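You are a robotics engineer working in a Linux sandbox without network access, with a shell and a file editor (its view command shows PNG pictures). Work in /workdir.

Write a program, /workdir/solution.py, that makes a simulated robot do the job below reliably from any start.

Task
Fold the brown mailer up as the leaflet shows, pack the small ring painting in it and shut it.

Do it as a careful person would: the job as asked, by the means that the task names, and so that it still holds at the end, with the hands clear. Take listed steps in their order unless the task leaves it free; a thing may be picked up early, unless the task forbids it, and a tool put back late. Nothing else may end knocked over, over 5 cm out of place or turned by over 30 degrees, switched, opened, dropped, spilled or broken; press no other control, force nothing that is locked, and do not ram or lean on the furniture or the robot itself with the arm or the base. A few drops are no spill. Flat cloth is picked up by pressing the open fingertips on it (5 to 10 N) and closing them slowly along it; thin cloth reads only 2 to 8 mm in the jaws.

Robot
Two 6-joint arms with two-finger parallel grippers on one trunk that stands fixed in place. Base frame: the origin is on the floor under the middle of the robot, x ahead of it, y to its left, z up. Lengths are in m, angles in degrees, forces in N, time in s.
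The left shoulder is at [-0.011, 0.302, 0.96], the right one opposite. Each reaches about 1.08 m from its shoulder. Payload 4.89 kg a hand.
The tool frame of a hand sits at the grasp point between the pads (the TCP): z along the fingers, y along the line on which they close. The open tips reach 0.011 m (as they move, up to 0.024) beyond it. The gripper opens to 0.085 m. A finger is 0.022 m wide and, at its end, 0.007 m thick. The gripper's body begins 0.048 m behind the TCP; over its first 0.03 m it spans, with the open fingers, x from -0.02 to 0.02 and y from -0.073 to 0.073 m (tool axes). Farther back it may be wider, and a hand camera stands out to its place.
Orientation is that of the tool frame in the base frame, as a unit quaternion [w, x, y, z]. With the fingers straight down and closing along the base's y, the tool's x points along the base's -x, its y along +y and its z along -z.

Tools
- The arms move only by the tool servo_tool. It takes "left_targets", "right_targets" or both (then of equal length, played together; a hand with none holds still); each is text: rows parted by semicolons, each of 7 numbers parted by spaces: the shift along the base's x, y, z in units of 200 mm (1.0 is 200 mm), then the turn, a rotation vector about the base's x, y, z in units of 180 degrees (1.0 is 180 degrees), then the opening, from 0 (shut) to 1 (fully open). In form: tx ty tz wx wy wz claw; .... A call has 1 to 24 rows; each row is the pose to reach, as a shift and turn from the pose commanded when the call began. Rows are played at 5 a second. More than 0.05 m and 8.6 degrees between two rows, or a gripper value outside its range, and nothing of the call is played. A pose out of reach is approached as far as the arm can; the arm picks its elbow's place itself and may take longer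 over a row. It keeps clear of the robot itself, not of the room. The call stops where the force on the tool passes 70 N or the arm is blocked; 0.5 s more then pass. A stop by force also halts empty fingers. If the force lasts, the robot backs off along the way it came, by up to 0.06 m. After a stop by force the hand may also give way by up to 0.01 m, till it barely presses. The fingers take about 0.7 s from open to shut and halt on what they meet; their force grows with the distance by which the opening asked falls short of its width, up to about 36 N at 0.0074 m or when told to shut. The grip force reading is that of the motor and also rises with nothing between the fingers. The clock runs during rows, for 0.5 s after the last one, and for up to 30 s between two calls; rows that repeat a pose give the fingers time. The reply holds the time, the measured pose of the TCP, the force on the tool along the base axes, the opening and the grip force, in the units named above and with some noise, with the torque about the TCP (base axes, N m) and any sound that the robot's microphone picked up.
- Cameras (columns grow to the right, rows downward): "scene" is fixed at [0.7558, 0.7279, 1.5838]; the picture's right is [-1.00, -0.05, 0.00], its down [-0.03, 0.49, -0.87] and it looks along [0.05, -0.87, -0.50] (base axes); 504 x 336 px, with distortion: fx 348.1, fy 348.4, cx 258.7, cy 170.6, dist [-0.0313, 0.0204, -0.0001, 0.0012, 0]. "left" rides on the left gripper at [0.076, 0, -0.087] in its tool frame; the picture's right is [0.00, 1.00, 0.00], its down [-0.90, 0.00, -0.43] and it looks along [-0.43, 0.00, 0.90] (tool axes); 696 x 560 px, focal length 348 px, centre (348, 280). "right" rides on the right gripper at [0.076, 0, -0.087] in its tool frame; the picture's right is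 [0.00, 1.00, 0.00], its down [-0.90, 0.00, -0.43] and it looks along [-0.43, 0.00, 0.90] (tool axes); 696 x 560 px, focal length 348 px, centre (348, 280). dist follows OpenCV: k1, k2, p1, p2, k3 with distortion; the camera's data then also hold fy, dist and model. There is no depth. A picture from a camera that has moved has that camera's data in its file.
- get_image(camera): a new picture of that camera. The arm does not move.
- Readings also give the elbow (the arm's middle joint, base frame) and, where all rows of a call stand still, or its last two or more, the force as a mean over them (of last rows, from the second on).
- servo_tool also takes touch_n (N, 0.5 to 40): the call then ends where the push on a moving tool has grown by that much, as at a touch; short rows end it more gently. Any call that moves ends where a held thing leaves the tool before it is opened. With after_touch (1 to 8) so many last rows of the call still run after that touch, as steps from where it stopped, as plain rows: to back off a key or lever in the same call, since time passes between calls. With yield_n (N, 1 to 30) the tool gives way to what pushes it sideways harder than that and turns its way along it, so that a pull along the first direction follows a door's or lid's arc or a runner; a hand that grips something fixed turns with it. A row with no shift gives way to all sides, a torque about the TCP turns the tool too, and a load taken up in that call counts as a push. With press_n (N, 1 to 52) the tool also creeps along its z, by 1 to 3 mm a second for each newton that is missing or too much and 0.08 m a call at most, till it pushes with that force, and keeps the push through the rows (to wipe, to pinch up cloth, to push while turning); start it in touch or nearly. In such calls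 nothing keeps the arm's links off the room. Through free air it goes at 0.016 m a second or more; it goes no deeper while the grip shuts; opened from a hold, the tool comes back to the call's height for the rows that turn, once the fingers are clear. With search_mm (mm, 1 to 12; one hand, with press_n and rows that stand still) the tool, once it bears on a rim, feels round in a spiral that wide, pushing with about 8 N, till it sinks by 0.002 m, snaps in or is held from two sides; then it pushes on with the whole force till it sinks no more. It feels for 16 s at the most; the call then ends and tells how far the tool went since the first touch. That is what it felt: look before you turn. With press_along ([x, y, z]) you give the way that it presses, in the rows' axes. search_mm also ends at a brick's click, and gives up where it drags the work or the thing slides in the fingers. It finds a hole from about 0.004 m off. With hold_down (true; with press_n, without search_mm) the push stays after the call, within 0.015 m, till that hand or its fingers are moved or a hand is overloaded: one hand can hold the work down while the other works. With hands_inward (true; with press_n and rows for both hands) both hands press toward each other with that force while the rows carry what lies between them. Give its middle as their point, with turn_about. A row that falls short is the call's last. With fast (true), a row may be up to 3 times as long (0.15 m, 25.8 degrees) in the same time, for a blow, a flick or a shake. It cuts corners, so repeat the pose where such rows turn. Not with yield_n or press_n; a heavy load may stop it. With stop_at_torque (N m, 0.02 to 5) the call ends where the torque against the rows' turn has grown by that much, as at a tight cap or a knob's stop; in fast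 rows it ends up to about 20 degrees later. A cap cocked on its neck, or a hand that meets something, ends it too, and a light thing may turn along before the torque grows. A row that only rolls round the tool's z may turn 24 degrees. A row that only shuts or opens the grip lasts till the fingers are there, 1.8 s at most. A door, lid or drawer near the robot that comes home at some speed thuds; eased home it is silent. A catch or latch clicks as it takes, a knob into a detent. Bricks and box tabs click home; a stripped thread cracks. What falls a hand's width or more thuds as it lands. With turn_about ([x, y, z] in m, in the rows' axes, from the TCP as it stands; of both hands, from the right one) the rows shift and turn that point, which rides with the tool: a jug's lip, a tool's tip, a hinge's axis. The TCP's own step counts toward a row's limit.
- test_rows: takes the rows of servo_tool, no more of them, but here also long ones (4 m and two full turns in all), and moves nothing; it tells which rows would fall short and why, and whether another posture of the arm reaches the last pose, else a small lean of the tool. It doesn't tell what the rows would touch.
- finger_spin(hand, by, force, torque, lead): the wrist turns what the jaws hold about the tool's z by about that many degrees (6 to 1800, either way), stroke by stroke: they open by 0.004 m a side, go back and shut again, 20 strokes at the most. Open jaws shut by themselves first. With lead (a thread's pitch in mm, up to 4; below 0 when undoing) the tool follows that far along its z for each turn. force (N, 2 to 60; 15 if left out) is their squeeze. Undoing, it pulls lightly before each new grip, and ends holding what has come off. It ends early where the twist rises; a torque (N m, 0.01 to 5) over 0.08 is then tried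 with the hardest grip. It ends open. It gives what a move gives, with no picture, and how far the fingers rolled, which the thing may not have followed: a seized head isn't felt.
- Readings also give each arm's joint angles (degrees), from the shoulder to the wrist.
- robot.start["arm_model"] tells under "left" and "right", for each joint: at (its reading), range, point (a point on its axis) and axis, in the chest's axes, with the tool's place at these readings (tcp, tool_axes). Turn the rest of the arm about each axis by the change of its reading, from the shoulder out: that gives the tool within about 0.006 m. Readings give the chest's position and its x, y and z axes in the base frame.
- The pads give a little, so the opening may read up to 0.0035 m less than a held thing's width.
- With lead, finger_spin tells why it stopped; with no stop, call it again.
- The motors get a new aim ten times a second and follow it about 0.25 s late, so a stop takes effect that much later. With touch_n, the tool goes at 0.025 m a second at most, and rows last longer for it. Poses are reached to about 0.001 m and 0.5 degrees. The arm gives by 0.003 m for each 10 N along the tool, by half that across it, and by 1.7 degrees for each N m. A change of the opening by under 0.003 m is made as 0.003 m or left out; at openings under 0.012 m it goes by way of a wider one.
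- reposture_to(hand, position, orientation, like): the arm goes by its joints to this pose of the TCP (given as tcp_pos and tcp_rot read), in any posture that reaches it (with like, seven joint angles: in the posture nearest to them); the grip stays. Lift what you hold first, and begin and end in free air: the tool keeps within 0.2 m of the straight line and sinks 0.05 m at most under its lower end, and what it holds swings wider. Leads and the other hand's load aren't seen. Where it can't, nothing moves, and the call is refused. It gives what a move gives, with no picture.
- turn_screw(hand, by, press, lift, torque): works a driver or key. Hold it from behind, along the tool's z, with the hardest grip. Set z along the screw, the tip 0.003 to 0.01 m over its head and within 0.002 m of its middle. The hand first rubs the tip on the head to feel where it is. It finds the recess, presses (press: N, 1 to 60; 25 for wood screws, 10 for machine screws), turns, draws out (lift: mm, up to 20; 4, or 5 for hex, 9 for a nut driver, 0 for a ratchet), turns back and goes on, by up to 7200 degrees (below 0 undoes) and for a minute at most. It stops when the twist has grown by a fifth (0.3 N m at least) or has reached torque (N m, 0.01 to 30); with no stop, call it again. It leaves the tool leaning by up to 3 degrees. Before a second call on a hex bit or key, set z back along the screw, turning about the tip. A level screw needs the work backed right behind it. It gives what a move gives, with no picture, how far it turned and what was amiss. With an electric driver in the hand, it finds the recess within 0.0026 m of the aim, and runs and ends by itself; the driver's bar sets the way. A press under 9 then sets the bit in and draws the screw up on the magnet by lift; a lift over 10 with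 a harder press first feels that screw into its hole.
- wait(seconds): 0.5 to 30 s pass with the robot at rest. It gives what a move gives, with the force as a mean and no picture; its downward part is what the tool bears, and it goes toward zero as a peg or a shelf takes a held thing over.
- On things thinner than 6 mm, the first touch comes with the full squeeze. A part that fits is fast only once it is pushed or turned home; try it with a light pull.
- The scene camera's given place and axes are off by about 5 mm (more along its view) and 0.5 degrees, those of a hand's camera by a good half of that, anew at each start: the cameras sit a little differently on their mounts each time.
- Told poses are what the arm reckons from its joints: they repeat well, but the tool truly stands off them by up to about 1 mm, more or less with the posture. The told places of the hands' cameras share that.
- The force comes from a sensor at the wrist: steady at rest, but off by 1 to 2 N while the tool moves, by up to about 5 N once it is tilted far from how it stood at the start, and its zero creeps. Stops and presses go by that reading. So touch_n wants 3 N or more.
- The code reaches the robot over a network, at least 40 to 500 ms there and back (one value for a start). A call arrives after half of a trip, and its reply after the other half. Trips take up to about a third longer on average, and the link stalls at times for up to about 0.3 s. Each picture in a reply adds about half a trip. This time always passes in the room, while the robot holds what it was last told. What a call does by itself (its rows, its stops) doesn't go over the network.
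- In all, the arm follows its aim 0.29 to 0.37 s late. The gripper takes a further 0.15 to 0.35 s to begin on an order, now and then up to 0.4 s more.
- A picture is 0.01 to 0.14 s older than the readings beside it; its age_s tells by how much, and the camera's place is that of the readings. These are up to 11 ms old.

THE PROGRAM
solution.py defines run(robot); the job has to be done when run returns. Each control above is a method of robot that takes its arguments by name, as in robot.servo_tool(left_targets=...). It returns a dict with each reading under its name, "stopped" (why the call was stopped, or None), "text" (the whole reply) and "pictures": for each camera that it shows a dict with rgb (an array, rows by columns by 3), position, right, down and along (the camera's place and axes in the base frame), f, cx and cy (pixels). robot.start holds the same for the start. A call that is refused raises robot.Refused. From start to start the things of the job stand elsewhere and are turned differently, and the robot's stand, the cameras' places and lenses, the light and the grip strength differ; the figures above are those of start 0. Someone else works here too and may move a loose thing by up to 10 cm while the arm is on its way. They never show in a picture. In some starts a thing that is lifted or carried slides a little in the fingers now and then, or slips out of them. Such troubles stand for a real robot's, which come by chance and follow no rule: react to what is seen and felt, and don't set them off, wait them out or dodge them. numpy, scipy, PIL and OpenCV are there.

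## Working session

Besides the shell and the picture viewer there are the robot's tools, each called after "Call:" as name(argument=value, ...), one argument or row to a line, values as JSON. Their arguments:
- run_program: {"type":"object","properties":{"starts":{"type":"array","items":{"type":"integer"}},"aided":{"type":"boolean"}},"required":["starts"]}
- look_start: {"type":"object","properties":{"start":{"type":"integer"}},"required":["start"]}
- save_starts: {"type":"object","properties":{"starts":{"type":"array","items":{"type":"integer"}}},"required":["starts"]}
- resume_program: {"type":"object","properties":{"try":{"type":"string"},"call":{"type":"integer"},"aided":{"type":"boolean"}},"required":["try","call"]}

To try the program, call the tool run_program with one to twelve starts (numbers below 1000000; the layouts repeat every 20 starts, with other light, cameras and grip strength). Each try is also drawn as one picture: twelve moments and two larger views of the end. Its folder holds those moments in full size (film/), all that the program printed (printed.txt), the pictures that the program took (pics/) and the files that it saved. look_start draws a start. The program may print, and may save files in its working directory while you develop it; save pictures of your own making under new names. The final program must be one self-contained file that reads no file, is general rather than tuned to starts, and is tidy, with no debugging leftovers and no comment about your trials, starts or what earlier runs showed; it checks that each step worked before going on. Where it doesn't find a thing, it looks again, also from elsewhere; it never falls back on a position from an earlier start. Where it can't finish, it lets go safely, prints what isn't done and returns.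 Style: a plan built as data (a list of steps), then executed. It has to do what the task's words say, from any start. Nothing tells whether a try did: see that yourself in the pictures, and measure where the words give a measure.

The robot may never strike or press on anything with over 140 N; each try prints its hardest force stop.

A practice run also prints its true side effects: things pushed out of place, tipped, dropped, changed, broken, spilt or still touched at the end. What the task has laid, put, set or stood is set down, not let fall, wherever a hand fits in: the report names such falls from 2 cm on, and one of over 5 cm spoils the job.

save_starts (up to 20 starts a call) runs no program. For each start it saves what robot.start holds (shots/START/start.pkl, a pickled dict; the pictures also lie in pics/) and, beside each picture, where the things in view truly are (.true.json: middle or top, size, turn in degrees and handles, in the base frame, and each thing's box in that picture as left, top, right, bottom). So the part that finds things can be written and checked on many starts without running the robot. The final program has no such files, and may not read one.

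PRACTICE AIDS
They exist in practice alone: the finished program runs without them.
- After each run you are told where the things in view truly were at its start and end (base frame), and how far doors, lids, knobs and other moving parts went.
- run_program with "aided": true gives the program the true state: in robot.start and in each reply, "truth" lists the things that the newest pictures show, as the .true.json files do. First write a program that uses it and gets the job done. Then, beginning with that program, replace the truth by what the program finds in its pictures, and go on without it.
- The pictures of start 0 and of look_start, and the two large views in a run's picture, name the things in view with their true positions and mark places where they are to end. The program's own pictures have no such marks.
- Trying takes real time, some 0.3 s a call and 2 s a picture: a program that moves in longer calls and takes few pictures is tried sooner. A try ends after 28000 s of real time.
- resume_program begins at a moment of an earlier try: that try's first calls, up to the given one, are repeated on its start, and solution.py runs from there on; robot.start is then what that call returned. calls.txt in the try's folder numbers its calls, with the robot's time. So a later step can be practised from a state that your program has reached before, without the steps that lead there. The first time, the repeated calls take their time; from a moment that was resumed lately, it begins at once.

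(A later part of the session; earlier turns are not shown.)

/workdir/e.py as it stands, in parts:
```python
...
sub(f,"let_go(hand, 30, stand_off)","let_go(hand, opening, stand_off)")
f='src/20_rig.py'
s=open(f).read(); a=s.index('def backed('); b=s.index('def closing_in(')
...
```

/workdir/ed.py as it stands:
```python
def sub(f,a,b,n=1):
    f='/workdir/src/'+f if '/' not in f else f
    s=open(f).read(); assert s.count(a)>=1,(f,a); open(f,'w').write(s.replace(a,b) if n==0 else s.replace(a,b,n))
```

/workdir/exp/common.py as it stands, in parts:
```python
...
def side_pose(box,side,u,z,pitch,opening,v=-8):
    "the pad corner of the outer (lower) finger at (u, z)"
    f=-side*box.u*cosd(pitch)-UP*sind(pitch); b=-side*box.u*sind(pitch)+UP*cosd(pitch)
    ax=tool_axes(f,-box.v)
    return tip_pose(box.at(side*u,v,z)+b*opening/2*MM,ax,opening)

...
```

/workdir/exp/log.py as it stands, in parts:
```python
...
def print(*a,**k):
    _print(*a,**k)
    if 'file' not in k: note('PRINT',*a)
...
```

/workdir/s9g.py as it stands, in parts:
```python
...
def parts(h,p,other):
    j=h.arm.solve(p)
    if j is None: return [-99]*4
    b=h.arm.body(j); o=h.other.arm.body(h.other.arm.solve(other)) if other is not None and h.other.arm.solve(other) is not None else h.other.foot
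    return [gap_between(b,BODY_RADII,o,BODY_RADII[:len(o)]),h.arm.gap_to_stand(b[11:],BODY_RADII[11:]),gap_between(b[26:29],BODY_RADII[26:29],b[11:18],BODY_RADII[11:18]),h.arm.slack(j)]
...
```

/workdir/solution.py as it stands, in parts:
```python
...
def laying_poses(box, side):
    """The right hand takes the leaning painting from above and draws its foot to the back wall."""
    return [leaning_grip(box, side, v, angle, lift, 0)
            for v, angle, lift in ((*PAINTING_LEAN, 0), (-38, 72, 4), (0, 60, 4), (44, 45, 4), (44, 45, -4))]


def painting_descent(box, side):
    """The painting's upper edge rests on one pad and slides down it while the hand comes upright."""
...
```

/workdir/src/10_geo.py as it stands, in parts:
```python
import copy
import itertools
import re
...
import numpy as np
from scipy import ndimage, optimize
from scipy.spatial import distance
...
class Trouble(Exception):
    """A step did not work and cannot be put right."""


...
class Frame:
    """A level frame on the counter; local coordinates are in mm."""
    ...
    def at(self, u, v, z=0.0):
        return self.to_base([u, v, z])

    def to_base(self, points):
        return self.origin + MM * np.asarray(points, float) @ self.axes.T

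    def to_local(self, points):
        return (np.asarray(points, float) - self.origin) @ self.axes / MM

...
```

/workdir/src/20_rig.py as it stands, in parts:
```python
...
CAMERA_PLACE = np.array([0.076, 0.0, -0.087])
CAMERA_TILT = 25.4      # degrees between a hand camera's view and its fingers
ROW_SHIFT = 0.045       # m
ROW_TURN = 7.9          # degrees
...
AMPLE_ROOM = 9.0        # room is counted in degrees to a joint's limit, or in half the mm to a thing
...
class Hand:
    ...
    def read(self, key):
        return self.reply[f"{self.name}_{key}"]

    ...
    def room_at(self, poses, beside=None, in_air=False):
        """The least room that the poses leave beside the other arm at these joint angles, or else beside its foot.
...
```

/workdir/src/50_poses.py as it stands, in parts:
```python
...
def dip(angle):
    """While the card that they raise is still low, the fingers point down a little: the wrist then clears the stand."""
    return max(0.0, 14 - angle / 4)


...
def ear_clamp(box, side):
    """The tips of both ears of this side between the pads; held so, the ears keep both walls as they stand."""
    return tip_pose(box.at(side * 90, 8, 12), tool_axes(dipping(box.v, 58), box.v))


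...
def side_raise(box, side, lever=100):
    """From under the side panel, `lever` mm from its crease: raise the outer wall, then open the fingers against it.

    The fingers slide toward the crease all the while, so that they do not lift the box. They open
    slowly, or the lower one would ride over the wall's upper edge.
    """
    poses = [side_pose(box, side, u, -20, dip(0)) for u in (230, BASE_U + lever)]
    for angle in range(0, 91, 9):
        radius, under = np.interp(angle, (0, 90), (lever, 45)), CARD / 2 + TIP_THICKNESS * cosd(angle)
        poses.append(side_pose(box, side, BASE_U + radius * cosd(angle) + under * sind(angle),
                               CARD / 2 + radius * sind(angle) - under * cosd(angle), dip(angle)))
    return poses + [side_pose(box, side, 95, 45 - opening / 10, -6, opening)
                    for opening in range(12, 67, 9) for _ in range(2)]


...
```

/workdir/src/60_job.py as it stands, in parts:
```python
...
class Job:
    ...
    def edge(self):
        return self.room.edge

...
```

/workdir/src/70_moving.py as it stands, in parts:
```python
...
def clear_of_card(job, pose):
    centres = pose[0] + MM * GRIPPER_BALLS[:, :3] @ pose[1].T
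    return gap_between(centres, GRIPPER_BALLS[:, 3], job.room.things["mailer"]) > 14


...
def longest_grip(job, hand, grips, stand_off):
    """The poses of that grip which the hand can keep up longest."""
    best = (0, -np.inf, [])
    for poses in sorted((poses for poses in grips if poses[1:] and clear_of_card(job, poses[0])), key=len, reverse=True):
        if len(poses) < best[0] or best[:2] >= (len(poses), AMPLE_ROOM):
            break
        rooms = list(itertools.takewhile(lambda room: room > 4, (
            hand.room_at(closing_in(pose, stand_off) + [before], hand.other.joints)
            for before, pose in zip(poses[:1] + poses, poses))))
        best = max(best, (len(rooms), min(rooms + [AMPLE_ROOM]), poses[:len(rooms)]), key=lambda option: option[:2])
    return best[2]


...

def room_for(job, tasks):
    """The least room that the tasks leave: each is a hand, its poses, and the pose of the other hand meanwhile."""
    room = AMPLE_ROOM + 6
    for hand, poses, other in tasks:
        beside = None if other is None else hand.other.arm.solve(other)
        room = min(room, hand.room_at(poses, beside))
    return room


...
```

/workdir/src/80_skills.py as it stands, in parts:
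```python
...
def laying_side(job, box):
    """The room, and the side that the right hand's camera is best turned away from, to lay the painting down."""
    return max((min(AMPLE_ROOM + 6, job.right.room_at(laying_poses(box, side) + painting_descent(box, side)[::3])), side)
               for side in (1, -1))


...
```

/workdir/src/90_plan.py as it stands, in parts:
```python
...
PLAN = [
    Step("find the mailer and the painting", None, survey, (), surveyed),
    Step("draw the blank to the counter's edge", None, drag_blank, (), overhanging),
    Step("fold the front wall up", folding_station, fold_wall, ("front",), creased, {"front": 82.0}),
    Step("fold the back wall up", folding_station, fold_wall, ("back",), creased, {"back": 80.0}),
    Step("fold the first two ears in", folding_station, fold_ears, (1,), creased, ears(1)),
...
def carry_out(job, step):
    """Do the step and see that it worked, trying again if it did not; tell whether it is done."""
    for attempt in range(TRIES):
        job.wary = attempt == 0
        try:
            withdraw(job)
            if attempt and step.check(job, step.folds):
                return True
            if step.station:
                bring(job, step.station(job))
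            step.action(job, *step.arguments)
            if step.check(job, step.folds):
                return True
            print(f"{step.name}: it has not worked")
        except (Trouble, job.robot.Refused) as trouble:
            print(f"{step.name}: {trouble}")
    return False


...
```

View /workdir/runs/117_start129/film.png

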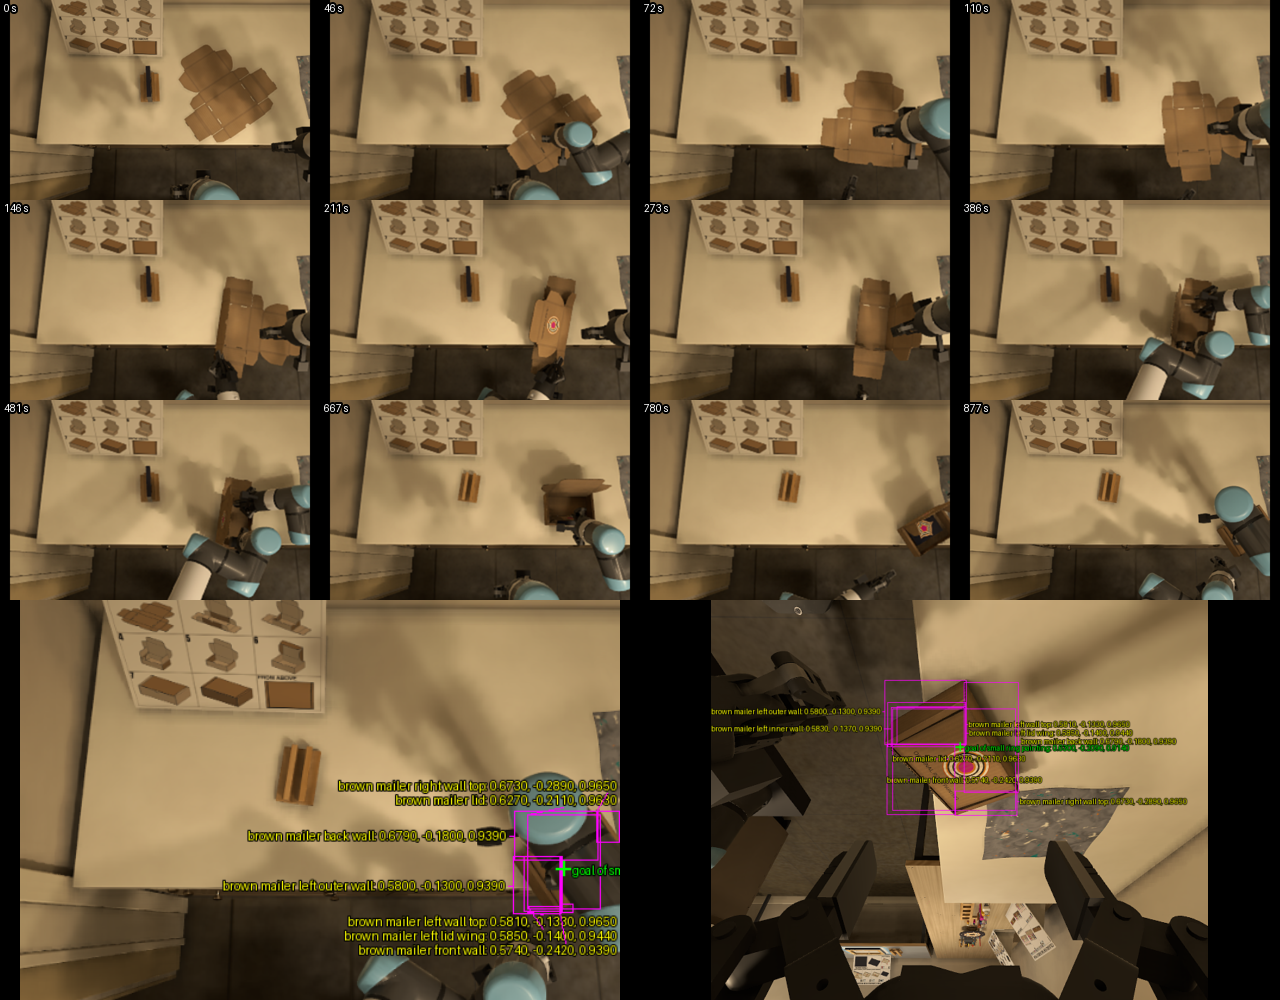

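```bash
cd /workdir && cat > s9h.py <<'E'
exec(open('s9g.py').read().split("for turn in")[0])
box=Frame(job.edge.at(427,66),job.edge.yaw+80); near=-1; hold=ear_clamp(box,1)
for p in side_raise(box,near): print(box.to_local(p[0]).round(),np.round(parts(job.left,p,hold)))
for u in (230,222,193):
  for d in (14,18,22,26): print(u,d,np.round(parts(job.left,side_pose(box,near,u,-20,d),hold)))
E
./py s9h.py 9; sed -n 1,45p src/30_model.py
```

```text
[-253.   -8.  -14.] [216.   4.  84.  21.]
[-217.   -8.  -14.] [216.   6.  91.  23.]
[-217.   -8.   -1.] [227.  19.  91.  25.]
[-212.   -8.   13.] [228.  24.  90.  23.]
[-204.   -8.   25.] [230.  28.  89.  22.]
[-195.   -8.   36.] [230.  33.  89.  20.]
[-185.   -8.   44.] [228.  39.  89.  18.]
[-173.   -8.   49.] [224.  45.  90.  16.]
[-161.   -8.   53.] [220.  53.  91.  14.]
[-150.   -8.   54.] [213.  63.  93.  15.]
[-138.   -8.   54.] [201.  72.  95.  16.]
[-128.   -8.   51.] [191.  80.  97.  16.]
[-119.   -8.   46.] [182.  86.  98.  16.]
[-120.   -8.   47.] [187.  89.  93.   8.]
[-120.   -8.   47.] [187.  89.  93.   8.]
[-120.   -8.   51.] [188.  89.  93.   9.]
[-120.   -8.   51.] [188.  89.  93.   9.]
[-120.   -8.   54.] [188.  90.  93.   9.]
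[-120.   -8.   54.] [188.  90.  93.   9.]
[-120.   -8.   58.] [187.  92.  94.  10.]
[-120.   -8.   58.] [187.  92.  94.  10.]
[-119.   -8.   62.] [187.  93.  94.  10.]
[-119.   -8.   62.] [187.  93.  94.  10.]
[-118.   -8.   66.] [186.  96.  95.  11.]
[-118.   -8.   66.] [186.  96.  95.  11.]
[-116.   -8.   69.] [183.  99.  96.  11.]
[-116.   -8.   69.] [183.  99.  96.  11.]
230 14 [216.   4.  84.  21.]
230 18 [222.  25.  89.  28.]
230 22 [225.  46.  94.  27.]
230 26 [228.  67. 100.  26.]
222 14 [216.   4.  86.  22.]
222 18 [223.  25.  90.  29.]
222 22 [226.  46.  96.  28.]
222 26 [230.  67. 101.  27.]
193 14 [216.   6.  91.  23.]
193 18 [229.  26.  95.  30.]
193 22 [232.  47. 100.  30.]
193 26 [236.  67. 105.  29.]

# ---------------------------------------------------------------- the mailer

# The flat blank in mm: u runs along the base, v toward the lid. Side +1 lies at +u, side -1 at -u.
CARD = 3.0
BASE_U, BASE_V, WALL = 93.2, 61.5, 53.0
LID_U, LID_HINGE_V, FLAP_HINGE_V = 82.0, 114.5, 234.0
BLANK_MIDDLE = np.array([0.0, 58.0, 0.0])


def mirrored(half):
    return half + [(-u, v) for u, v in reversed(half)]


def make_panels():
    """name -> (parent, point on the hinge, hinge axis, outline); a positive angle folds inward."""
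    notch = [(10.5 * cosd(a), -114.5 + 10.5 * sind(a)) for a in (0, 30, 60, 85)]
    flap_corner = [(56 + 22 * cosd(a), 259.3 + 22 * sind(a)) for a in (0, 22, 45, 68, 90)]
    panels = {
        "base": (None, None, None, mirrored([(BASE_U, -BASE_V), (BASE_U, BASE_V)])),
        "front": ("base", (0, -BASE_V), (-1, 0), mirrored(notch[::-1] + [(90, -114.5), (90, -BASE_V)])),
        "back": ("base", (0, BASE_V), (1, 0), mirrored([(90, BASE_V), (90, LID_HINGE_V)])),
        "lid": ("back", (0, LID_HINGE_V), (1, 0), mirrored([(LID_U, LID_HINGE_V), (LID_U, FLAP_HINGE_V)])),
        "flap": ("lid", (0, FLAP_HINGE_V), (1, 0), mirrored([(78, FLAP_HINGE_V)] + flap_corner)),
    }
    ear = [(90, 64.3), (144, 64.3), (147.8, 68.5), (147.8, 96.8), (123.5, 110.3), (90, 112.4)]
    sides = {
        "front ear": ("front", 90, [(u, -v) for u, v in reversed(ear)]),
        "back ear": ("back", 90, ear),
        "outer": ("base", BASE_U, [(BASE_U, -63.3), (146.2, -63.3), (146.2, 63.3), (BASE_U, 63.3)]),
        "top": ("outer", 146.2, [(146.2, -59), (153.1, -58.7), (153.1, 58.7), (146.2, 59)]),
        "inner": ("top", 153.1, [(153.1, -58.7), (205, -55.8), (205, 55.8), (153.1, 58.7)]),
        "wing": ("lid", LID_U, [(LID_U, 117.5), (90, 119), (101, 127.5), (112, 141), (126.7, 167.5),
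                                (126.7, 212), (LID_U, 228)]),
    }
    for side in (1, -1):
        for name, (parent, hinge_u, outline) in sides.items():
            parent = (parent, side) if parent in sides else parent
            panels[name, side] = (parent, (side * hinge_u, 0), (0, -side),
                                  [(side * u, v) for u, v in outline][::side])
    return panels


PANELS = make_panels()
UPRIGHT = {"front": 90.0, "back": 90.0}
```

```bash
cd /workdir && python3 - <<'E'
from ed import sub
sub('src/50_poses.py','side_pose(box, side, u, -20, dip(0))','side_pose(box, side, u, -20, dip(-16))')
E
sed -n 40,200p src/10_geo.py; sed -n 45,100p src/30_model.py; cat src/40_sight.py
```

```text
    return np.array([cosd(angle), sind(angle), 0.0])


def bearing(v):
    return np.degrees(np.arctan2(v[1], v[0]))


def turning(axis, angle):
    """Rotation matrix for `angle` degrees about the unit vector `axis`."""
    x, y, z = axis
    k = np.array([[0, -z, y], [z, 0, -x], [-y, x, 0]])
    return np.eye(3) + sind(angle) * k + (1 - cosd(angle)) * k @ k


def cross(a, b):
    return np.array([a[1] * b[2] - a[2] * b[1], a[2] * b[0] - a[0] * b[2], a[0] * b[1] - a[1] * b[0]])


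def angle_about(axis, a, b):
    """The turn (degrees) about the unit vector `axis` that takes `a` toward `b`."""
    return np.degrees(np.arctan2(axis @ cross(a, b), a @ b - (a @ axis) * (b @ axis)))


def rotvec(matrix):
    return Rotation.from_matrix(matrix).as_rotvec()


def from_rotvec(vector):
    return Rotation.from_rotvec(vector).as_matrix()


def tool_axes(fingers, camera_side):
    """Tool orientation from the way the fingers point and the side the camera is on."""
    z = unit(fingers)
    x = unit(camera_side - z * (camera_side @ z))
    return np.column_stack([x, cross(z, x), z])


class Frame:
    """A level frame on the counter; local coordinates are in mm."""

    def __init__(self, origin, yaw):
        self.origin = np.array(origin, float)
        self.yaw = yaw
        self.axes = turning(UP, yaw)
        self.u, self.v = self.axes[:, 0], self.axes[:, 1]

    def at(self, u, v, z=0.0):
        return self.to_base([u, v, z])

    def to_base(self, points):
        return self.origin + MM * np.asarray(points, float) @ self.axes.T

    def to_local(self, points):
        return (np.asarray(points, float) - self.origin) @ self.axes / MM

    def shifted(self, u, v, turn=0.0):
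        return Frame(self.at(u, v), self.yaw + turn)

UPRIGHT = {"front": 90.0, "back": 90.0}


def ears(side):
    return {("front ear", side): 80.0, ("back ear", side): 80.0}


def side_wall(side):
    return {(name, side): 90.0 for name in ("outer", "top", "inner", "front ear", "back ear")} | UPRIGHT


def fold(angles):
    """name -> (rotation, shift) that takes flat coordinates (z from the underside) to folded ones."""
    placed = {"base": (np.eye(3), np.zeros(3))}
    for name, (parent, point, axis, _) in PANELS.items():
        if parent is not None:
            turn, shift = placed[parent]
            pivot, own = np.array([*point, CARD / 2]), turning([*axis, 0], angles.get(name, 0.0))
            placed[name] = turn @ own, turn @ (pivot - own @ pivot) + shift
    return placed


def cover(outline, step):
    """Points inside and round a polygon, about `step` apart."""
    corners = np.array(outline, np.float32)
    grid = itertools.product(*[np.arange(low + step / 2, high, step)
                               for low, high in zip(corners.min(axis=0), corners.max(axis=0))])
    inside = [p for p in grid if cv2.pointPolygonTest(corners, (float(p[0]), float(p[1])), False) > 0]
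    return np.vstack([np.reshape(inside, (-1, 2)), along_outline(outline, step)[0]])


def along_outline(outline, step):
    """Points round a polygon, about `step` apart, and the way the outline runs at each."""
    points, ways = [], []
    for a, b in zip(np.array(outline), np.roll(outline, -1, axis=0)):
        count = int(np.ceil(np.linalg.norm(b - a) / step))
        points += [a + (b - a) * (i + 0.5) / count for i in range(count)]
        ways += [unit(b - a)] * count
    return np.array(points), np.array(ways)


def at_height(points, height):
    return np.c_[points, np.full(len(points), height)]


CARD_COVER = {name: at_height(cover(panel[3], 16), CARD / 2) for name, panel in PANELS.items()}


def card_points(folds):
    """Points that cover the mailer, in its own frame."""
    return np.vstack([CARD_COVER[name] @ turn.T + shift for name, (turn, shift) in fold(folds).items()])


# ---------------------------------------------------------------- sight

PAINTING_LENGTH, PAINTING_HEIGHT, PAINTING_THICKNESS = PAINTING_SIZE = 127.0, 89.0, 17.0
DOUBT = 6.0             # evidence that a fold has to gain by leaving its likely angle
PAINTING_LEAN = (-41.0, 72.0)   # v of its lower edge, and its angle, when it leans on the box's front wall
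COUNTER_DEPTH = 500.0   # mm of the counter that are searched
HOLDER_SEAT = 11.5      # mm from the counter to the lower edge of the painting in its holder


class View:
    """One picture of a hand's camera. `hand.mount` corrects the camera's told place (mm) and axes (degrees)."""

    def __init__(self, picture, hand):
        self.told_place = np.array(picture["position"])
        self.told_axes = np.column_stack([picture["right"], picture["down"], picture["along"]])
        self.focal, self.centre, self.hand = picture["f"], np.array([picture["cx"], picture["cy"]]) - 0.5, hand
        rgb = cv2.GaussianBlur(picture["rgb"].astype(np.float32), (0, 0), 0.7) + 3
        self.tint = cv2.GaussianBlur(np.log(rgb[..., 0] / rgb[..., 2]), (0, 0), 0.7)
        self.light = rgb.mean(axis=2)
        self.seen = self.beside_robot(hand)
        self.light /= np.percentile(self.light[self.seen], 93)

    def camera(self):
        mount = self.hand.mount
        return (self.told_place + MM * self.told_axes @ mount[:3],
                self.told_axes @ from_rotvec(np.radians(mount[3:])))

    def project(self, points):
        place, axes = self.camera()
        local = (points - place) @ axes
        return self.centre + self.focal * local[:, :2] / np.maximum(local[:, 2:], 0.01)

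    def on_level(self, pixels, height):
        """Where the rays through these pixels meet a level plane; rays that miss it end far away."""
        place, axes = self.camera()
        rays = at_height((pixels - self.centre) / self.focal, 1.0) @ axes.T
        return place + rays * (height - place[2]) / np.minimum(rays[:, 2:], -0.05)

    def beside_robot(self, hand):
        """The part of the picture that neither the hand's own fingers nor the other arm hide."""
        hidden = np.zeros(self.light.shape, np.uint8)
        place, axes, _ = hand.measured(0)
        half, tip = hand.width / 2, tip_reach(hand.width)
        blocks = [((-19, 23), (-30, 30), (-65, -49))]
        for side in (1, -1):
            blocks += [((-11, 11), side * np.array([half, half + 8]), (tip - 20, tip)),
                       ((-11, 11), side * np.array([half, half + 13]), (tip - 46, tip - 20)),
                       ((-16, 16), side * np.array([0.8 * half, half + 30]), (-65, tip - 46)),
                       ((-19, 19), side * np.array([0.55 * half, half + 30]), (-65, tip - 58))]
        for block in blocks:
            corners = self.project(place + MM * np.array(list(itertools.product(*block))) @ axes.T)
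            cv2.fillConvexPoly(hidden, cv2.convexHull(corners.astype(np.int32)), 1)
        other = hand.other
        place, axes, _ = other.measured(0)
        fingers = finger_balls(other.width)
        centres = np.vstack([other.arm.body(other.joints), place + MM * fingers[:, :3] @ axes.T])
        depths = (centres - self.told_place) @ self.told_axes[:, 2] / MM
        for pixel, depth, radius in zip(self.project(centres), depths, np.r_[BODY_RADII, fingers[:, 3]]):
            if depth > 1.5 * radius:
                cv2.circle(hidden, tuple(int(x) for x in pixel), int(1.2 * self.focal * radius / depth), 1, -1)
        return cv2.dilate(hidden, np.ones((17, 17), np.uint8)) == 0

    def over_counter(self, edge):
        rows, columns = np.indices(self.light.shape)
        ground = self.on_level(np.c_[columns.ravel(), rows.ravel()], edge.origin[2])
        return (edge.to_local(ground)[:, 1] > 2).reshape(self.light.shape)


def sample(image, pixels):
    """The image's values at these pixels; zero outside it."""
    pixels = np.asarray(pixels)
    return ndimage.map_coordinates(image, [pixels[..., 1], pixels[..., 0]], output=np.float32, order=1)


def soft(value, threshold, width):
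    """-1 well below the threshold, 1 well above it."""
    return np.clip((value - threshold) / width, -1, 1)


def card_tint(view):
    """How brown the card is in this camera: the browner of the two kinds of bright pixels."""
    tints = view.tint[view.seen & (view.light > 0.45)]
    split = np.percentile(tints, [50, 99]).mean()
    for _ in range(10):
        brown = np.median(tints[tints > split])
        split = (brown + np.median(tints[tints <= split])) / 2
    return brown


def card_evidence(view, edge):
    """1 where the picture shows card, -1 where it shows something else, 0 where it shows nothing.

    The floor is brownish too, but darker than lit card and less brown than shaded card.
    """
    brown = soft(view.tint, view.hand.brown - 0.19, 0.07)
    lit = np.minimum(brown, soft(view.light, 0.36, 0.06))
    if edge is None:
        return view.seen * lit
    shaded = np.minimum(soft(view.tint, view.hand.brown + 0.11, 0.06), soft(view.light, 0.16, 0.03))
    return view.seen * np.where(view.over_counter(edge), brown, np.maximum(lit, shaded))


def blue_evidence(view):
    """The same for those faces of the painting that look upward: they are bluish, even where they gleam."""
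    return view.seen * np.minimum(-soft(view.light, 0.7, 0.05), -soft(view.tint, view.hand.brown - 0.43, 0.05))


def painting_evidence(view, edge):
    """The same for the whole painting, the darkest thing on the counter. Its wooden holder may hide part of it."""
    dark = np.where(view.tint < view.hand.brown - 0.1, -soft(view.light, 0.37, 0.05), 0)
    return view.seen * np.where(view.over_counter(edge), dark, np.minimum(dark, np.maximum(blue_evidence(view), 0)))


def counter_evidence(view):
    """The same for the counter's pale top."""
    return view.seen * np.minimum(-soft(view.tint, view.hand.brown - 0.19, 0.07), soft(view.light, 0.62, 0.06))


def find_edges(view, evidence, pixels, normals, reach):
    """How far along each outward normal the thing's edge lies; NaN where the picture shows none."""
    steps = np.arange(-reach - 4, reach + 4.1, 0.5)
    lines = pixels[:, None] + steps[:, None] * normals[:, None]
    drop = np.r_[np.ones(8), 0, -np.ones(8)] / 8
    score = ndimage.correlate1d(sample(evidence, lines), drop)[:, 8:-8] - 0.2 * np.abs(steps[8:-8]) / reach
    best = score.argmax(axis=1)
    slope = np.abs(np.gradient(sample(view.light, lines), axis=1))
    near = best[:, None] + np.arange(3, 14)
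    weights = np.take_along_axis(slope, near, axis=1) ** 3 + 1e-12
    return np.where(score.max(axis=1) > 1.15, (weights * steps[near]).sum(axis=1) / weights.sum(axis=1), np.nan)


class Shape:
    """A thing made of flat parts. A state (mm, degrees) holds x, y, z, yaw and the angles that `arrange` uses."""

    def __init__(self, outlines, heights, arrange):
        self.arrange, self.faces, self.rims = arrange, {}, {}
        for name, outline in outlines.items():
            below, above = (at_height(outline, height) for height in heights)
            walls = [np.array([below[i - 1], below[i], above[i], above[i - 1]]) for i in range(len(outline))]
            self.faces[name] = [below, above] + (walls if np.ptp(heights) > CARD else [])
            points, ways = zip(*[along_outline(face, 5) for face in self.faces[name]])
            self.rims[name] = np.vstack(points), np.vstack(ways)

    def placed(self, state):
        frame = frame_of(state)
        return {name: (MM * frame.axes @ turn, frame.to_base(shift))
                for name, (turn, shift) in self.arrange(state).items()}

    def rim(self, state):
        """Points along all edges of the shape, and for each a point a little farther along its edge."""
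        parts = [(*self.rims[name], turn, shift) for name, (turn, shift) in self.placed(state).items()]
        return (np.vstack([points @ turn.T + shift for points, _, turn, shift in parts]),
                np.vstack([(points + ways) @ turn.T + shift for points, ways, turn, shift in parts]))

    def mask(self, view, state, scale=1.0):
        faces = [face @ turn.T + shift for name, (turn, shift) in self.placed(state).items()
                 for face in self.faces[name]]
        pixels = np.clip((view.project(np.vstack(faces)) + 0.5) * scale - 0.5, -2e4, 2e4)
        mask = np.zeros([int(size * scale) for size in view.light.shape], np.uint8)
        for polygon in np.split((16 * pixels).astype(np.int32), np.cumsum([len(face) for face in faces])[:-1]):
            cv2.fillPoly(mask, [polygon], 1, shift=4)
        return mask

    def silhouette(self, view, state):
        """Which points of the rim bound the shape in the picture, their pixels and their outward normals."""
        pixels, ahead = (view.project(points) for points in self.rim(state))
        ways = ahead - pixels
        lengths = np.linalg.norm(ways, axis=1, keepdims=True)
        normals = ways[:, ::-1] * [1, -1] / np.maximum(lengths, 1e-9)
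        mask = self.mask(view, state, 3)
        free = [np.max([sample(mask, 3 * (pixels + side * way * normals) + 1) for way in (0.9, 3, 6)], axis=0) < 0.5
                for side in (1, -1)]
        normals *= np.where(free[0], 1, -1)[:, None]
        shown = sample(view.seen.astype(np.uint8), pixels + 4 * normals) > 0.9
        chosen = np.flatnonzero((free[0] != free[1]) & shown & (lengths[:, 0] > 0.25))
        return chosen, pixels[chosen], normals[chosen]

    def match(self, view, evidence, guesses, keys, likely=None):
        """The state, near the best of the guesses, that covers most of the evidence.

        The angles in `likely` keep their values unless the picture speaks against them.
        """
        half, quarter = (cv2.resize(evidence.astype(np.float32), None, fx=scale, fy=scale,
                                    interpolation=cv2.INTER_AREA) for scale in (0.5, 0.25))

        def score(state):
            doubt = sum(np.sqrt(abs(state[name] - angle)) + max(0, -state[name])
                        for name, angle in (likely or {}).items())
            return float((half * self.mask(view, state, 0.5)).sum()) - DOUBT * doubt

        def slide(state):
            covered = cv2.matchTemplate(np.pad(quarter, 30), self.mask(view, state, 0.25).astype(np.float32),
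                                        cv2.TM_CCORR)
            middle = self.rim(state)[0].mean(axis=0)
            pixel = view.project(middle[None]) + 4 * (np.array(cv2.minMaxLoc(covered)[3]) - 30)
            shift = (view.on_level(pixel, middle[2])[0] - middle) / MM
            return {**state, "x": state["x"] + shift[0], "y": state["y"] + shift[1]}

        def climb(state):
            best = score(state)
            for step in (16, 8, 4):
                gained = True
                while gained:
                    gained = False
                    for key, way in itertools.product(keys, (step, -step)):
                        trial = {**state, key: state[key] + (way / 2 if key == "yaw" else way)}
                        value = score(trial)
                        if value > best:
                            state, best, gained = trial, value, True
            return state

        return max(map(climb, sorted(map(slide, guesses), key=score)[-4:]), key=score)

    def fit(self, shown, state, spreads, mount=None, reaches=(10, 5, 3, 3)):
        """Move the state's values named in `spreads` till the silhouette lies on the edges in the pictures.

        `shown` holds pairs of a view and its evidence. A camera's `mount`, if given, is corrected too.
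        Returns the state and the share of the silhouette that lies on an edge.
        """
        keys = list(spreads)
        start = np.r_[[state[key] for key in keys], [] if mount is None else np.zeros(6)]
        spread = np.r_[list(spreads.values()), [] if mount is None else [3, 3, 3, 0.3, 0.3, 0.3]]

        def at(values):
            if mount is not None:
                mount[:] = values[len(keys):]
            return {**state, **dict(zip(keys, values))}

        def misses(values):
            points = self.rim(at(values))[0]
            return np.concatenate([((view.project(points[chosen]) - goals) * normals).sum(axis=1)
                                   for view, chosen, goals, normals in found])

        values = start if mount is None else np.r_[start[:len(keys)], mount]
        for reach in reaches:
            found, count = [], 0
            for view, evidence in shown:
                chosen, pixels, normals = self.silhouette(view, at(values))
                offsets = find_edges(view, evidence, pixels, normals, reach)
                good, count = np.isfinite(offsets), count + len(chosen)
                found.append((view, chosen[good], (pixels + offsets[:, None] * normals)[good], normals[good]))
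            miss = misses(values)
            slopes = np.array([(misses(values + 0.1 * nudge) - miss) / 0.1 for nudge in np.eye(len(values))]).T
            change = np.zeros(len(values))
            for _ in range(8):
                weighted = slopes.T / (1 + ((miss + slopes @ change) / (0.25 * reach)) ** 2)
                change = -np.linalg.solve(weighted @ slopes + np.diag(spread ** -2.0),
                                          weighted @ miss + (values - start) / spread ** 2)
            values = values + change
        share = (np.abs(misses(values)) < 1.5).sum() / max(count, 80 * len(shown))
        return at(values), share


def frame_of(state):
    return Frame(MM * np.array([state["x"], state["y"], state["z"]]), state["yaw"])


def state_of(frame, angles):
    return {**dict(zip("xyz", frame.origin / MM)), "yaw": frame.yaw, **angles}


def rest_painting(state):
    """The painting rests at the frame's origin, raised by `lean` toward +v and turned by `heel` in its own plane."""
    turn = turning([1, 0, 0], state["lean"]) @ turning(UP, state["heel"])
    return {"painting": (turn, UP * (np.abs(turn[2]) @ PAINTING_SIZE) / 2)}


def painting_pose(state):
    """The painting's middle, and its axes along its length, its height and its thickness."""
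    turn, middle = PAINTING.placed(state)["painting"]
    return middle, turn / MM


MAILER = Shape({name: panel[3] for name, panel in PANELS.items()}, (0.0, CARD), fold)
PAINTING = Shape({"painting": mirrored([(PAINTING_LENGTH / 2, side * PAINTING_HEIGHT / 2) for side in (-1, 1)])},
                 (-PAINTING_THICKNESS / 2, PAINTING_THICKNESS / 2), rest_painting)


def blobs(evidence, opening=5, most=4):
    """The pixels of each connected patch of evidence, the largest first."""
    patches = cv2.morphologyEx((evidence > 0).astype(np.uint8), cv2.MORPH_OPEN, np.ones((opening, opening)))
    count, labels, stats, _ = cv2.connectedComponentsWithStats(patches)
    return [np.argwhere(labels == label)[:, ::-1]
            for label in sorted(range(1, count), key=lambda label: -stats[label, cv2.CC_STAT_AREA])[:most]]


def guesses_on(view, pixels, state, middle, yaws):
    """States at these yaws that put the shape's point `middle` (in its own frame) on the middle of a patch."""
    spot = np.median(view.on_level(pixels, MM * (state["z"] + middle[2])), axis=0) / MM
    return [{**state, "yaw": yaw, **dict(zip("xy", spot - turning(UP, yaw) @ middle))} for yaw in yaws]


def find_blank(view):
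    """The flat blank on a counter of unknown height, and the share of its outline that fits."""
    evidence, fits = card_evidence(view, None), [(None, 0.0)]
    for pixels, sector in itertools.product(blobs(evidence)[:1], range(0, 360, 60)):
        guesses = [guess for drop in range(250, 650, 50)
                   for guess in guesses_on(view, pixels, {"z": view.told_place[2] / MM - drop},
                                           BLANK_MIDDLE, range(sector, sector + 60, 15))]
        state = MAILER.match(view, evidence, guesses, ("x", "y", "z", "yaw"))
        fits.append(MAILER.fit([(view, evidence)], state, dict(x=50, y=50, z=50, yaw=20), reaches=(14, 10, 5, 3, 3)))
    return max(fits, key=lambda fit: fit[1])


def find_mailer(view, evidence, last, hoped, locked, turns):
    """The mailer, and the share of its outline that fits.

    It is sought near its `last` state, with and without the folds `hoped` for. `locked` folds do not give.
    """
    last = {**dict.fromkeys(hoped, 0.0), **last, **locked}
    likely = {name: angle for name, angle in {**last, **hoped}.items() if name in PANELS and name not in locked}
    guesses = [{**last, "yaw": last["yaw"] + turn,
                **{name: last[name] + part * (angle - last[name]) for name, angle in hoped.items()}}
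               for part in ((0, 0.35, 0.7, 1) if hoped else (0,)) for turn in turns]
    state = MAILER.match(view, evidence, guesses, ("x", "y", "yaw", *likely), likely)
    slack = {name: 1.5 for name in ("lid", "flap", ("wing", 1), ("wing", -1))}
    spreads = {"x": 10, "y": 10, "yaw": 5, **slack, **dict.fromkeys(likely, 4)}
    state, share = MAILER.fit([(view, evidence)], {**dict.fromkeys(slack, 0.0), **state}, spreads, reaches=(8, 4, 3, 3))
    return {name: value for name, value in state.items() if name in last}, share


def find_painting(views, edge):
    """The painting, and the share of its outline that fits: in its holder, or else upright or flat on the counter."""
    shown = [(view, painting_evidence(view, edge)) for view in views]
    rests = ((HOLDER_SEAT, 90.0, {}), (0.0, 90.0, {"heel": 5, "z": 1}), (0.0, 0.0, {"lean": 5}))
    found = [(0.0, None, 0.0)]
    for (view, evidence), (seat, lean, free) in itertools.product(shown, rests):
        resting = {"z": edge.origin[2] / MM + seat, "lean": lean, "heel": 0.0}
        for pixels in blobs(evidence * view.over_counter(edge)):
            if 300 < len(pixels) < 30000:
                guesses = guesses_on(view, pixels, resting, rest_painting(resting)["painting"][1], range(0, 180, 15))
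                state = PAINTING.match(view, evidence, guesses, ("x", "y", "yaw"))
                state, share = PAINTING.fit(shown, state, dict(x=20, y=20, yaw=15, **free))
                if abs(edge.to_local(frame_of(state).origin)[1]) < COUNTER_DEPTH:
                    found.append((share * (0.7 if free else 1), state, share))
    return max(found, key=lambda option: option[0])[1:]


def find_packed(view, box):
    """The painting in the box, leaning on the front wall or flat on the floor; None if it does not show there."""
    def spots(pixels, height):
        return box.to_local(view.on_level(pixels, box.origin[2] + MM * height))[:, :2].astype(np.float32)

    patches = [pixels for pixels in blobs(blue_evidence(view), 3, 40)
               if len(pixels) > 100 and (np.abs(spots(pixels, WALL).mean(axis=0)) < (BASE_U, BASE_V + 25)).all()]
    if not patches:
        return None
    tops = [spots(pixels, PAINTING_HEIGHT) for pixels in patches]
    in_line = [top for top in tops if abs(top[:, 1].mean() - tops[0][:, 1].mean()) < 8]
    (u, v), size, _ = cv2.minAreaRect(np.vstack(in_line))
    if min(size) < 30 and max(size) > 0.7 * PAINTING_LENGTH and v < -45:
        hidden = max(0, PAINTING_LENGTH - max(size)) / 2
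        return leaning_painting(box, np.clip(0, u - hidden, u + hidden), v)
    (u, v), size, _ = cv2.minAreaRect(spots(np.vstack(patches), CARD + PAINTING_THICKNESS))
    if min(size) > 45 and max(size) < PAINTING_LENGTH + 11:
        return state_of(Frame(box.at(u, v, CARD), box.yaw), {"lean": 0.0, "heel": 0.0})
    return None


def agreement(view, evidence, shape, state):
    """The share of the shape's silhouette that has the thing just inside it and something else just outside."""
    chosen, pixels, normals = shape.silhouette(view, state)
    depths = (shape.rim(state)[0][chosen] - view.told_place) @ view.told_axes[:, 2]
    steps = normals * (6 * MM * view.focal / np.maximum(depths, 0.05))[:, None]
    inside, outside = sample(evidence, pixels - steps), sample(evidence, pixels + steps)
    browner = sample(view.tint, pixels - steps) - sample(view.tint, pixels + steps)
    agrees = (inside - outside > 1) | ((inside > 0) & (browner > 0.12) & (shape is MAILER))
    shown = (inside != 0) & (outside != 0)
    return agrees[shown].mean() if shown.sum() > 30 else 1.0


def leaning_painting(box, u=0.0, v=-BASE_V):
    """The state of the painting when it leans on the front wall, with the middle of its upper edge at u, v."""
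    lean = 180 - PAINTING_LEAN[1]
    return state_of(Frame(box.at(u, v - PAINTING_HEIGHT / 2 * cosd(lean), CARD), box.yaw), {"lean": lean, "heel": 0.0})


def find_counter_edge(views, height, foot, rough=None):
    """The frame of the counter's front edge (near a `rough` one), its origin across from `foot`; or None."""
    points = []
    for view in views:
        evidence = counter_evidence(view)
        rise = np.dstack(np.gradient(cv2.GaussianBlur(evidence.astype(np.float32), (0, 0), 3))[::-1])
        top = (evidence > 0).astype(np.uint8)
        pixels = np.argwhere(top > cv2.erode(top, np.ones((3, 3))))[::2, ::-1]
        normals = -rise[pixels[:, 1], pixels[:, 0]]
        normals /= np.linalg.norm(normals, axis=1, keepdims=True) + 1e-9
        beyond = sample(view.light, pixels + 22 * normals)
        offsets = find_edges(view, evidence, pixels, normals, 2)
        good = np.isfinite(offsets) & (beyond > 0) & (beyond < 0.4)
        points += list(view.on_level((pixels + offsets[:, None] * normals)[good], height))
    points = np.array([(p - foot)[:2] / MM for p in points if rough is None or abs(rough.to_local(p)[1]) < 50])
    if len(points) < 60:
        return None
    votes = [(np.histogram(points @ heading(way)[:2], bins=np.arange(0, 1500, 8))[0], way) for way in range(360)]
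    counts, way = max(votes, key=lambda vote: vote[0].max())
    inward, depth = heading(way)[:2], 8 * counts.argmax() + 4
    for band in (10, 5, 3, 2):
        near = points[np.abs(points @ inward - depth) < band]
        if len(near) < 40:
            return None
        normal = np.linalg.svd(near - near.mean(axis=0), full_matrices=False)[2][1]
        inward = normal * np.sign(normal @ inward)
        depth = near.mean(axis=0) @ inward
    return Frame([*(foot[:2] + MM * depth * inward), height], bearing(inward) - 90)


class Ground:
    """A map of the counter's top that tells where other things lie."""

    CELL = 10.0     # mm
    CORNER = np.array([-700.0, 0.0])

    def __init__(self, edge, views, blank):
        """A shadow or a tall thing hides a cell in some views only, so the views vote."""
        self.edge = edge
        cells = np.moveaxis(np.indices((190, 55)), 0, -1) * self.CELL + self.CORNER
        places = edge.to_base(at_height(cells.reshape(-1, 2), 0.0))
        votes = np.zeros(len(places))
        for view in views:
            free = 1 - cv2.dilate(MAILER.mask(view, blank), np.ones((15, 15), np.uint8))
            votes += sample(cv2.blur(counter_evidence(view), (7, 7)) * free, view.project(places))
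        taken = (votes.reshape(cells.shape[:2]) < -0.1) & (cells[..., 1] > 15)
        self.gaps = self.CELL * (ndimage.distance_transform_edt(~ndimage.binary_opening(taken, np.ones((3, 3)))) - 0.5)

    def gap(self, points):
        """The least distance (mm) from these points, seen from above, to anything else on the counter."""
        cells = (self.edge.to_local(points)[:, :2] - self.CORNER) / self.CELL
        return ndimage.map_coordinates(self.gaps, cells.T, order=1, mode="nearest").min()
```

```bash
cd /workdir && cat src/[1-9]*.py > /tmp/s.py && awk 'length>120{print FILENAME": "FNR": "length}' src/*.py; python3 -m pyflakes /tmp/s.py 2>&1 | head -3; python3 - <<'E'
import ast,re,collections
s=open('/tmp/s.py').read(); t=ast.parse(s)
words=collections.Counter(re.findall(r'[A-Za-z_]\w*',s))
names=set()
for n in ast.walk(t):
    if isinstance(n,(ast.FunctionDef,ast.ClassDef)): names.add(n.name)
    if isinstance(n,ast.Name) and isinstance(n.ctx,ast.Store): names.add(n.id)
    if isinstance(n,ast.Attribute) and isinstance(n.ctx,ast.Store): names.add(n.attr)
    if isinstance(n,ast.alias): names.add(n.asname or n.name)
print('once:',[n for n in names if words[n]==1])
for f in ast.walk(t):
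    if isinstance(f,ast.FunctionDef):
        st={n.id for n in ast.walk(f) if isinstance(n,ast.Name) and isinstance(n.ctx,ast.Store)}|{a.arg for a in f.args.args}
        ld={n.id for n in ast.walk(f) if isinstance(n,ast.Name) and isinstance(n.ctx,ast.Load)}
        u=[x for x in st-ld if x not in('_','self')]
        if u: print(f.name,u)
E
grep -n "shifted(" src/*.py; grep -n -i "start\b.*[0-9]\|trial\|run [0-9]\|layout" src/*.py | grep '#\|"""'
```

```text
src/70_moving.py: 172: 121
src/80_skills.py: 161: 121
python3.13: No module named pyflakes
once: ['CAMERA_TILT', 'optimize']
room_for ['job']
src/10_geo.py:96:    def shifted(self, u, v, turn=0.0):
src/70_moving.py:139:        frames += [Frame(first + part * (last - first), job.box.yaw + turned + part * (to_turn - turned)).shifted(
```

```bash
cd /workdir && python3 - <<'E'
from ed import sub
sub('src/10_geo.py','import copy\n','''"""Fold a mailer from its flat blank, pack a small painting in it and shut it.

PLAN, at the end of the file, lists the steps; `run` does them in turn, checks each one and tries it again if need be.
The right hand's camera finds the mailer, the painting and the counter's edge by fitting their outlines. The mailer
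is slid to the counter's edge, so that a finger fits under the card, and is turned there between the steps.

Places in the base frame are in m, lengths on and about the things in mm, and angles in degrees.
"""

import copy
''')
sub('src/10_geo.py','from scipy import ndimage, optimize','from scipy import ndimage')
sub('src/10_geo.py','"""A step did not work and cannot be put right."""','"""An attempt at a step cannot go on."""')
sub('src/10_geo.py','''
    def shifted(self, u, v, turn=0.0):
        return Frame(self.at(u, v), self.yaw + turn)
''','')
sub('src/70_moving.py','''        frames += [Frame(first + part * (last - first), job.box.yaw + turned + part * (to_turn - turned)).shifted(
            -middle[0], -middle[1]) for part in np.arange(1, count + 1) / max(count, 1)]
''','''        for part in np.linspace(0, 1, count + 1)[1:]:
            pivot = Frame(first + part * (last - first), job.box.yaw + turned + part * (to_turn - turned))
            frames.append(Frame(pivot.to_base(-middle), pivot.yaw))
''')
sub('src/20_rig.py','''CAMERA_TILT = 25.4      # degrees between a hand camera's view and its fingers
''','')
sub('src/70_moving.py','def room_for(job, tasks):','def room_for(tasks):')
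sub('src/70_moving.py','room_for(job, tasks)','room_for(tasks)',0)
sub('src/70_moving.py','''    for poses in sorted((poses for poses in grips if poses[1:] and clear_of_card(job, poses[0])), key=len, reverse=True):
''','''    usable = [poses for poses in grips if poses[1:] and clear_of_card(job, poses[0])]
    for poses in sorted(usable, key=len, reverse=True):
''')
sub('src/80_skills.py','''    return max((min(AMPLE_ROOM + 6, job.right.room_at(laying_poses(box, side) + painting_descent(box, side)[::3])), side)
               for side in (1, -1))
''','''    return max((room_for([(job.right, laying_poses(box, side) + painting_descent(box, side)[::3], None)]), side)
               for side in (1, -1))
''')
sub('src/40_sight.py','''    """The share of the shape's silhouette that has the thing just inside it and something else just outside."""
''','''    """The share of the shape's silhouette that has the thing just inside it and something else just outside.

    Deep shade can pass for card, so the mailer also agrees where it is clearly browner than what lies outside.
    """
''')
sub('src/90_plan.py','except (Trouble, job.robot.Refused) as trouble:','except (Trouble, ValueError, job.robot.Refused) as trouble:')
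E
cat src/[1-9]*.py > solution.py; python3 -m py_compile solution.py; awk 'length>120{print FILENAME": "FNR": "length}' solution.py; ./py fake.py 9 4 | cut -c1-330; grep -n -B3 -A1 "^# ------" solution.py | cut -c1-100
```

```text
9 t=637 calls 282 pics 52 cpu 24 l(416,11,-20)g130 l(409,33,-60)g60 l(422,63,-93)g39 l(427,69,-100)g38 r(427,69,-134)g131 r(447,69,-141)g105 r(467,49,-155)g73 r(427,69,80)g160 r(427,69,-100)g225 r(487,140,0)g121 Pl40/68 room 9 r(637,50,30)g28 | 2:OWN -12/46; 3:OWN -30/40; cam [-220.  127.  335.]
4 t=626 calls 266 pics 44 cpu 31 l(46,15,19)g134 l(3,37,-55)g116 l(5,70,-90)g120 r(5,70,90)g122 r(5,70,-90)g218 r(65,140,-30)g200 Pr30/56 room 9 r(95,70,60)g210 | 7:THING 9; 8:THING 30; cam [-220.  127.  335.]
18-from scipy.spatial import distance
19-from scipy.spatial.transform import Rotation
20-
21:# ---------------------------------------------------------------- geometry
22-
--
103-        return (np.asarray(points, float) - self.origin) @ self.axes / MM
104-
105-
106:# ---------------------------------------------------------------- the robot
107-
--
483-                raise Trouble(f"the {self.name} hand was stopped ({why})")
484-        raise Trouble(f"the {self.name} arm finds no way to where it is needed")
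485-
486:# ---------------------------------------------------------------- the mailer
487-
--
579-    return np.vstack([CARD_COVER[name] @ turn.T + shift for name, (turn, shift) in fold(folds).i
580-
581-
582:# ---------------------------------------------------------------- sight
583-
--
1013-        return ndimage.map_coordinates(self.gaps, cells.T, order=1, mode="nearest").min()
1014-
1015-
1016:# ---------------------------------------------------------------- poses of the hands
1017-
--
1207-    return one_finger(box, roof_points(box, lid, 90)[0], -1, pitch, opening)
1208-
1209-
1210:# ---------------------------------------------------------------- what the robot knows
1211-
--
1307-            raise Trouble(f"the {thing} is no longer where it was")
1308-
1309-
1310:# ---------------------------------------------------------------- finding things and moving th
1311-
--
1606-    return job.stations["closing"]
1607-
1608-
1609:# ---------------------------------------------------------------- folding, packing and shuttin
1610-
--
1859-    hand.move(moved(hand.pose, 0.08 * UP))
1860-
1861-
1862:# ---------------------------------------------------------------- checks
1863-
--
1903-    return card_evidence(view, job.edge)[strip].sum() <= 0.4 * strip.sum()
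1904-
1905-
1906:# ---------------------------------------------------------------- the plan
1907-
```

```bash
cd /workdir && sed -i '1i\\' src/30_model.py && cat src/[1-9]*.py > solution.py && python3 -m py_compile solution.py && sed -n 483,488p solution.py && cp -r src bak/src_118 && md5sum solution.py
```

```text
                raise Trouble(f"the {self.name} hand was stopped ({why})")
        raise Trouble(f"the {self.name} arm finds no way to where it is needed")


# ---------------------------------------------------------------- the mailer

babb02a48993f3dbafb1922ef55d1ffc  solution.py
```

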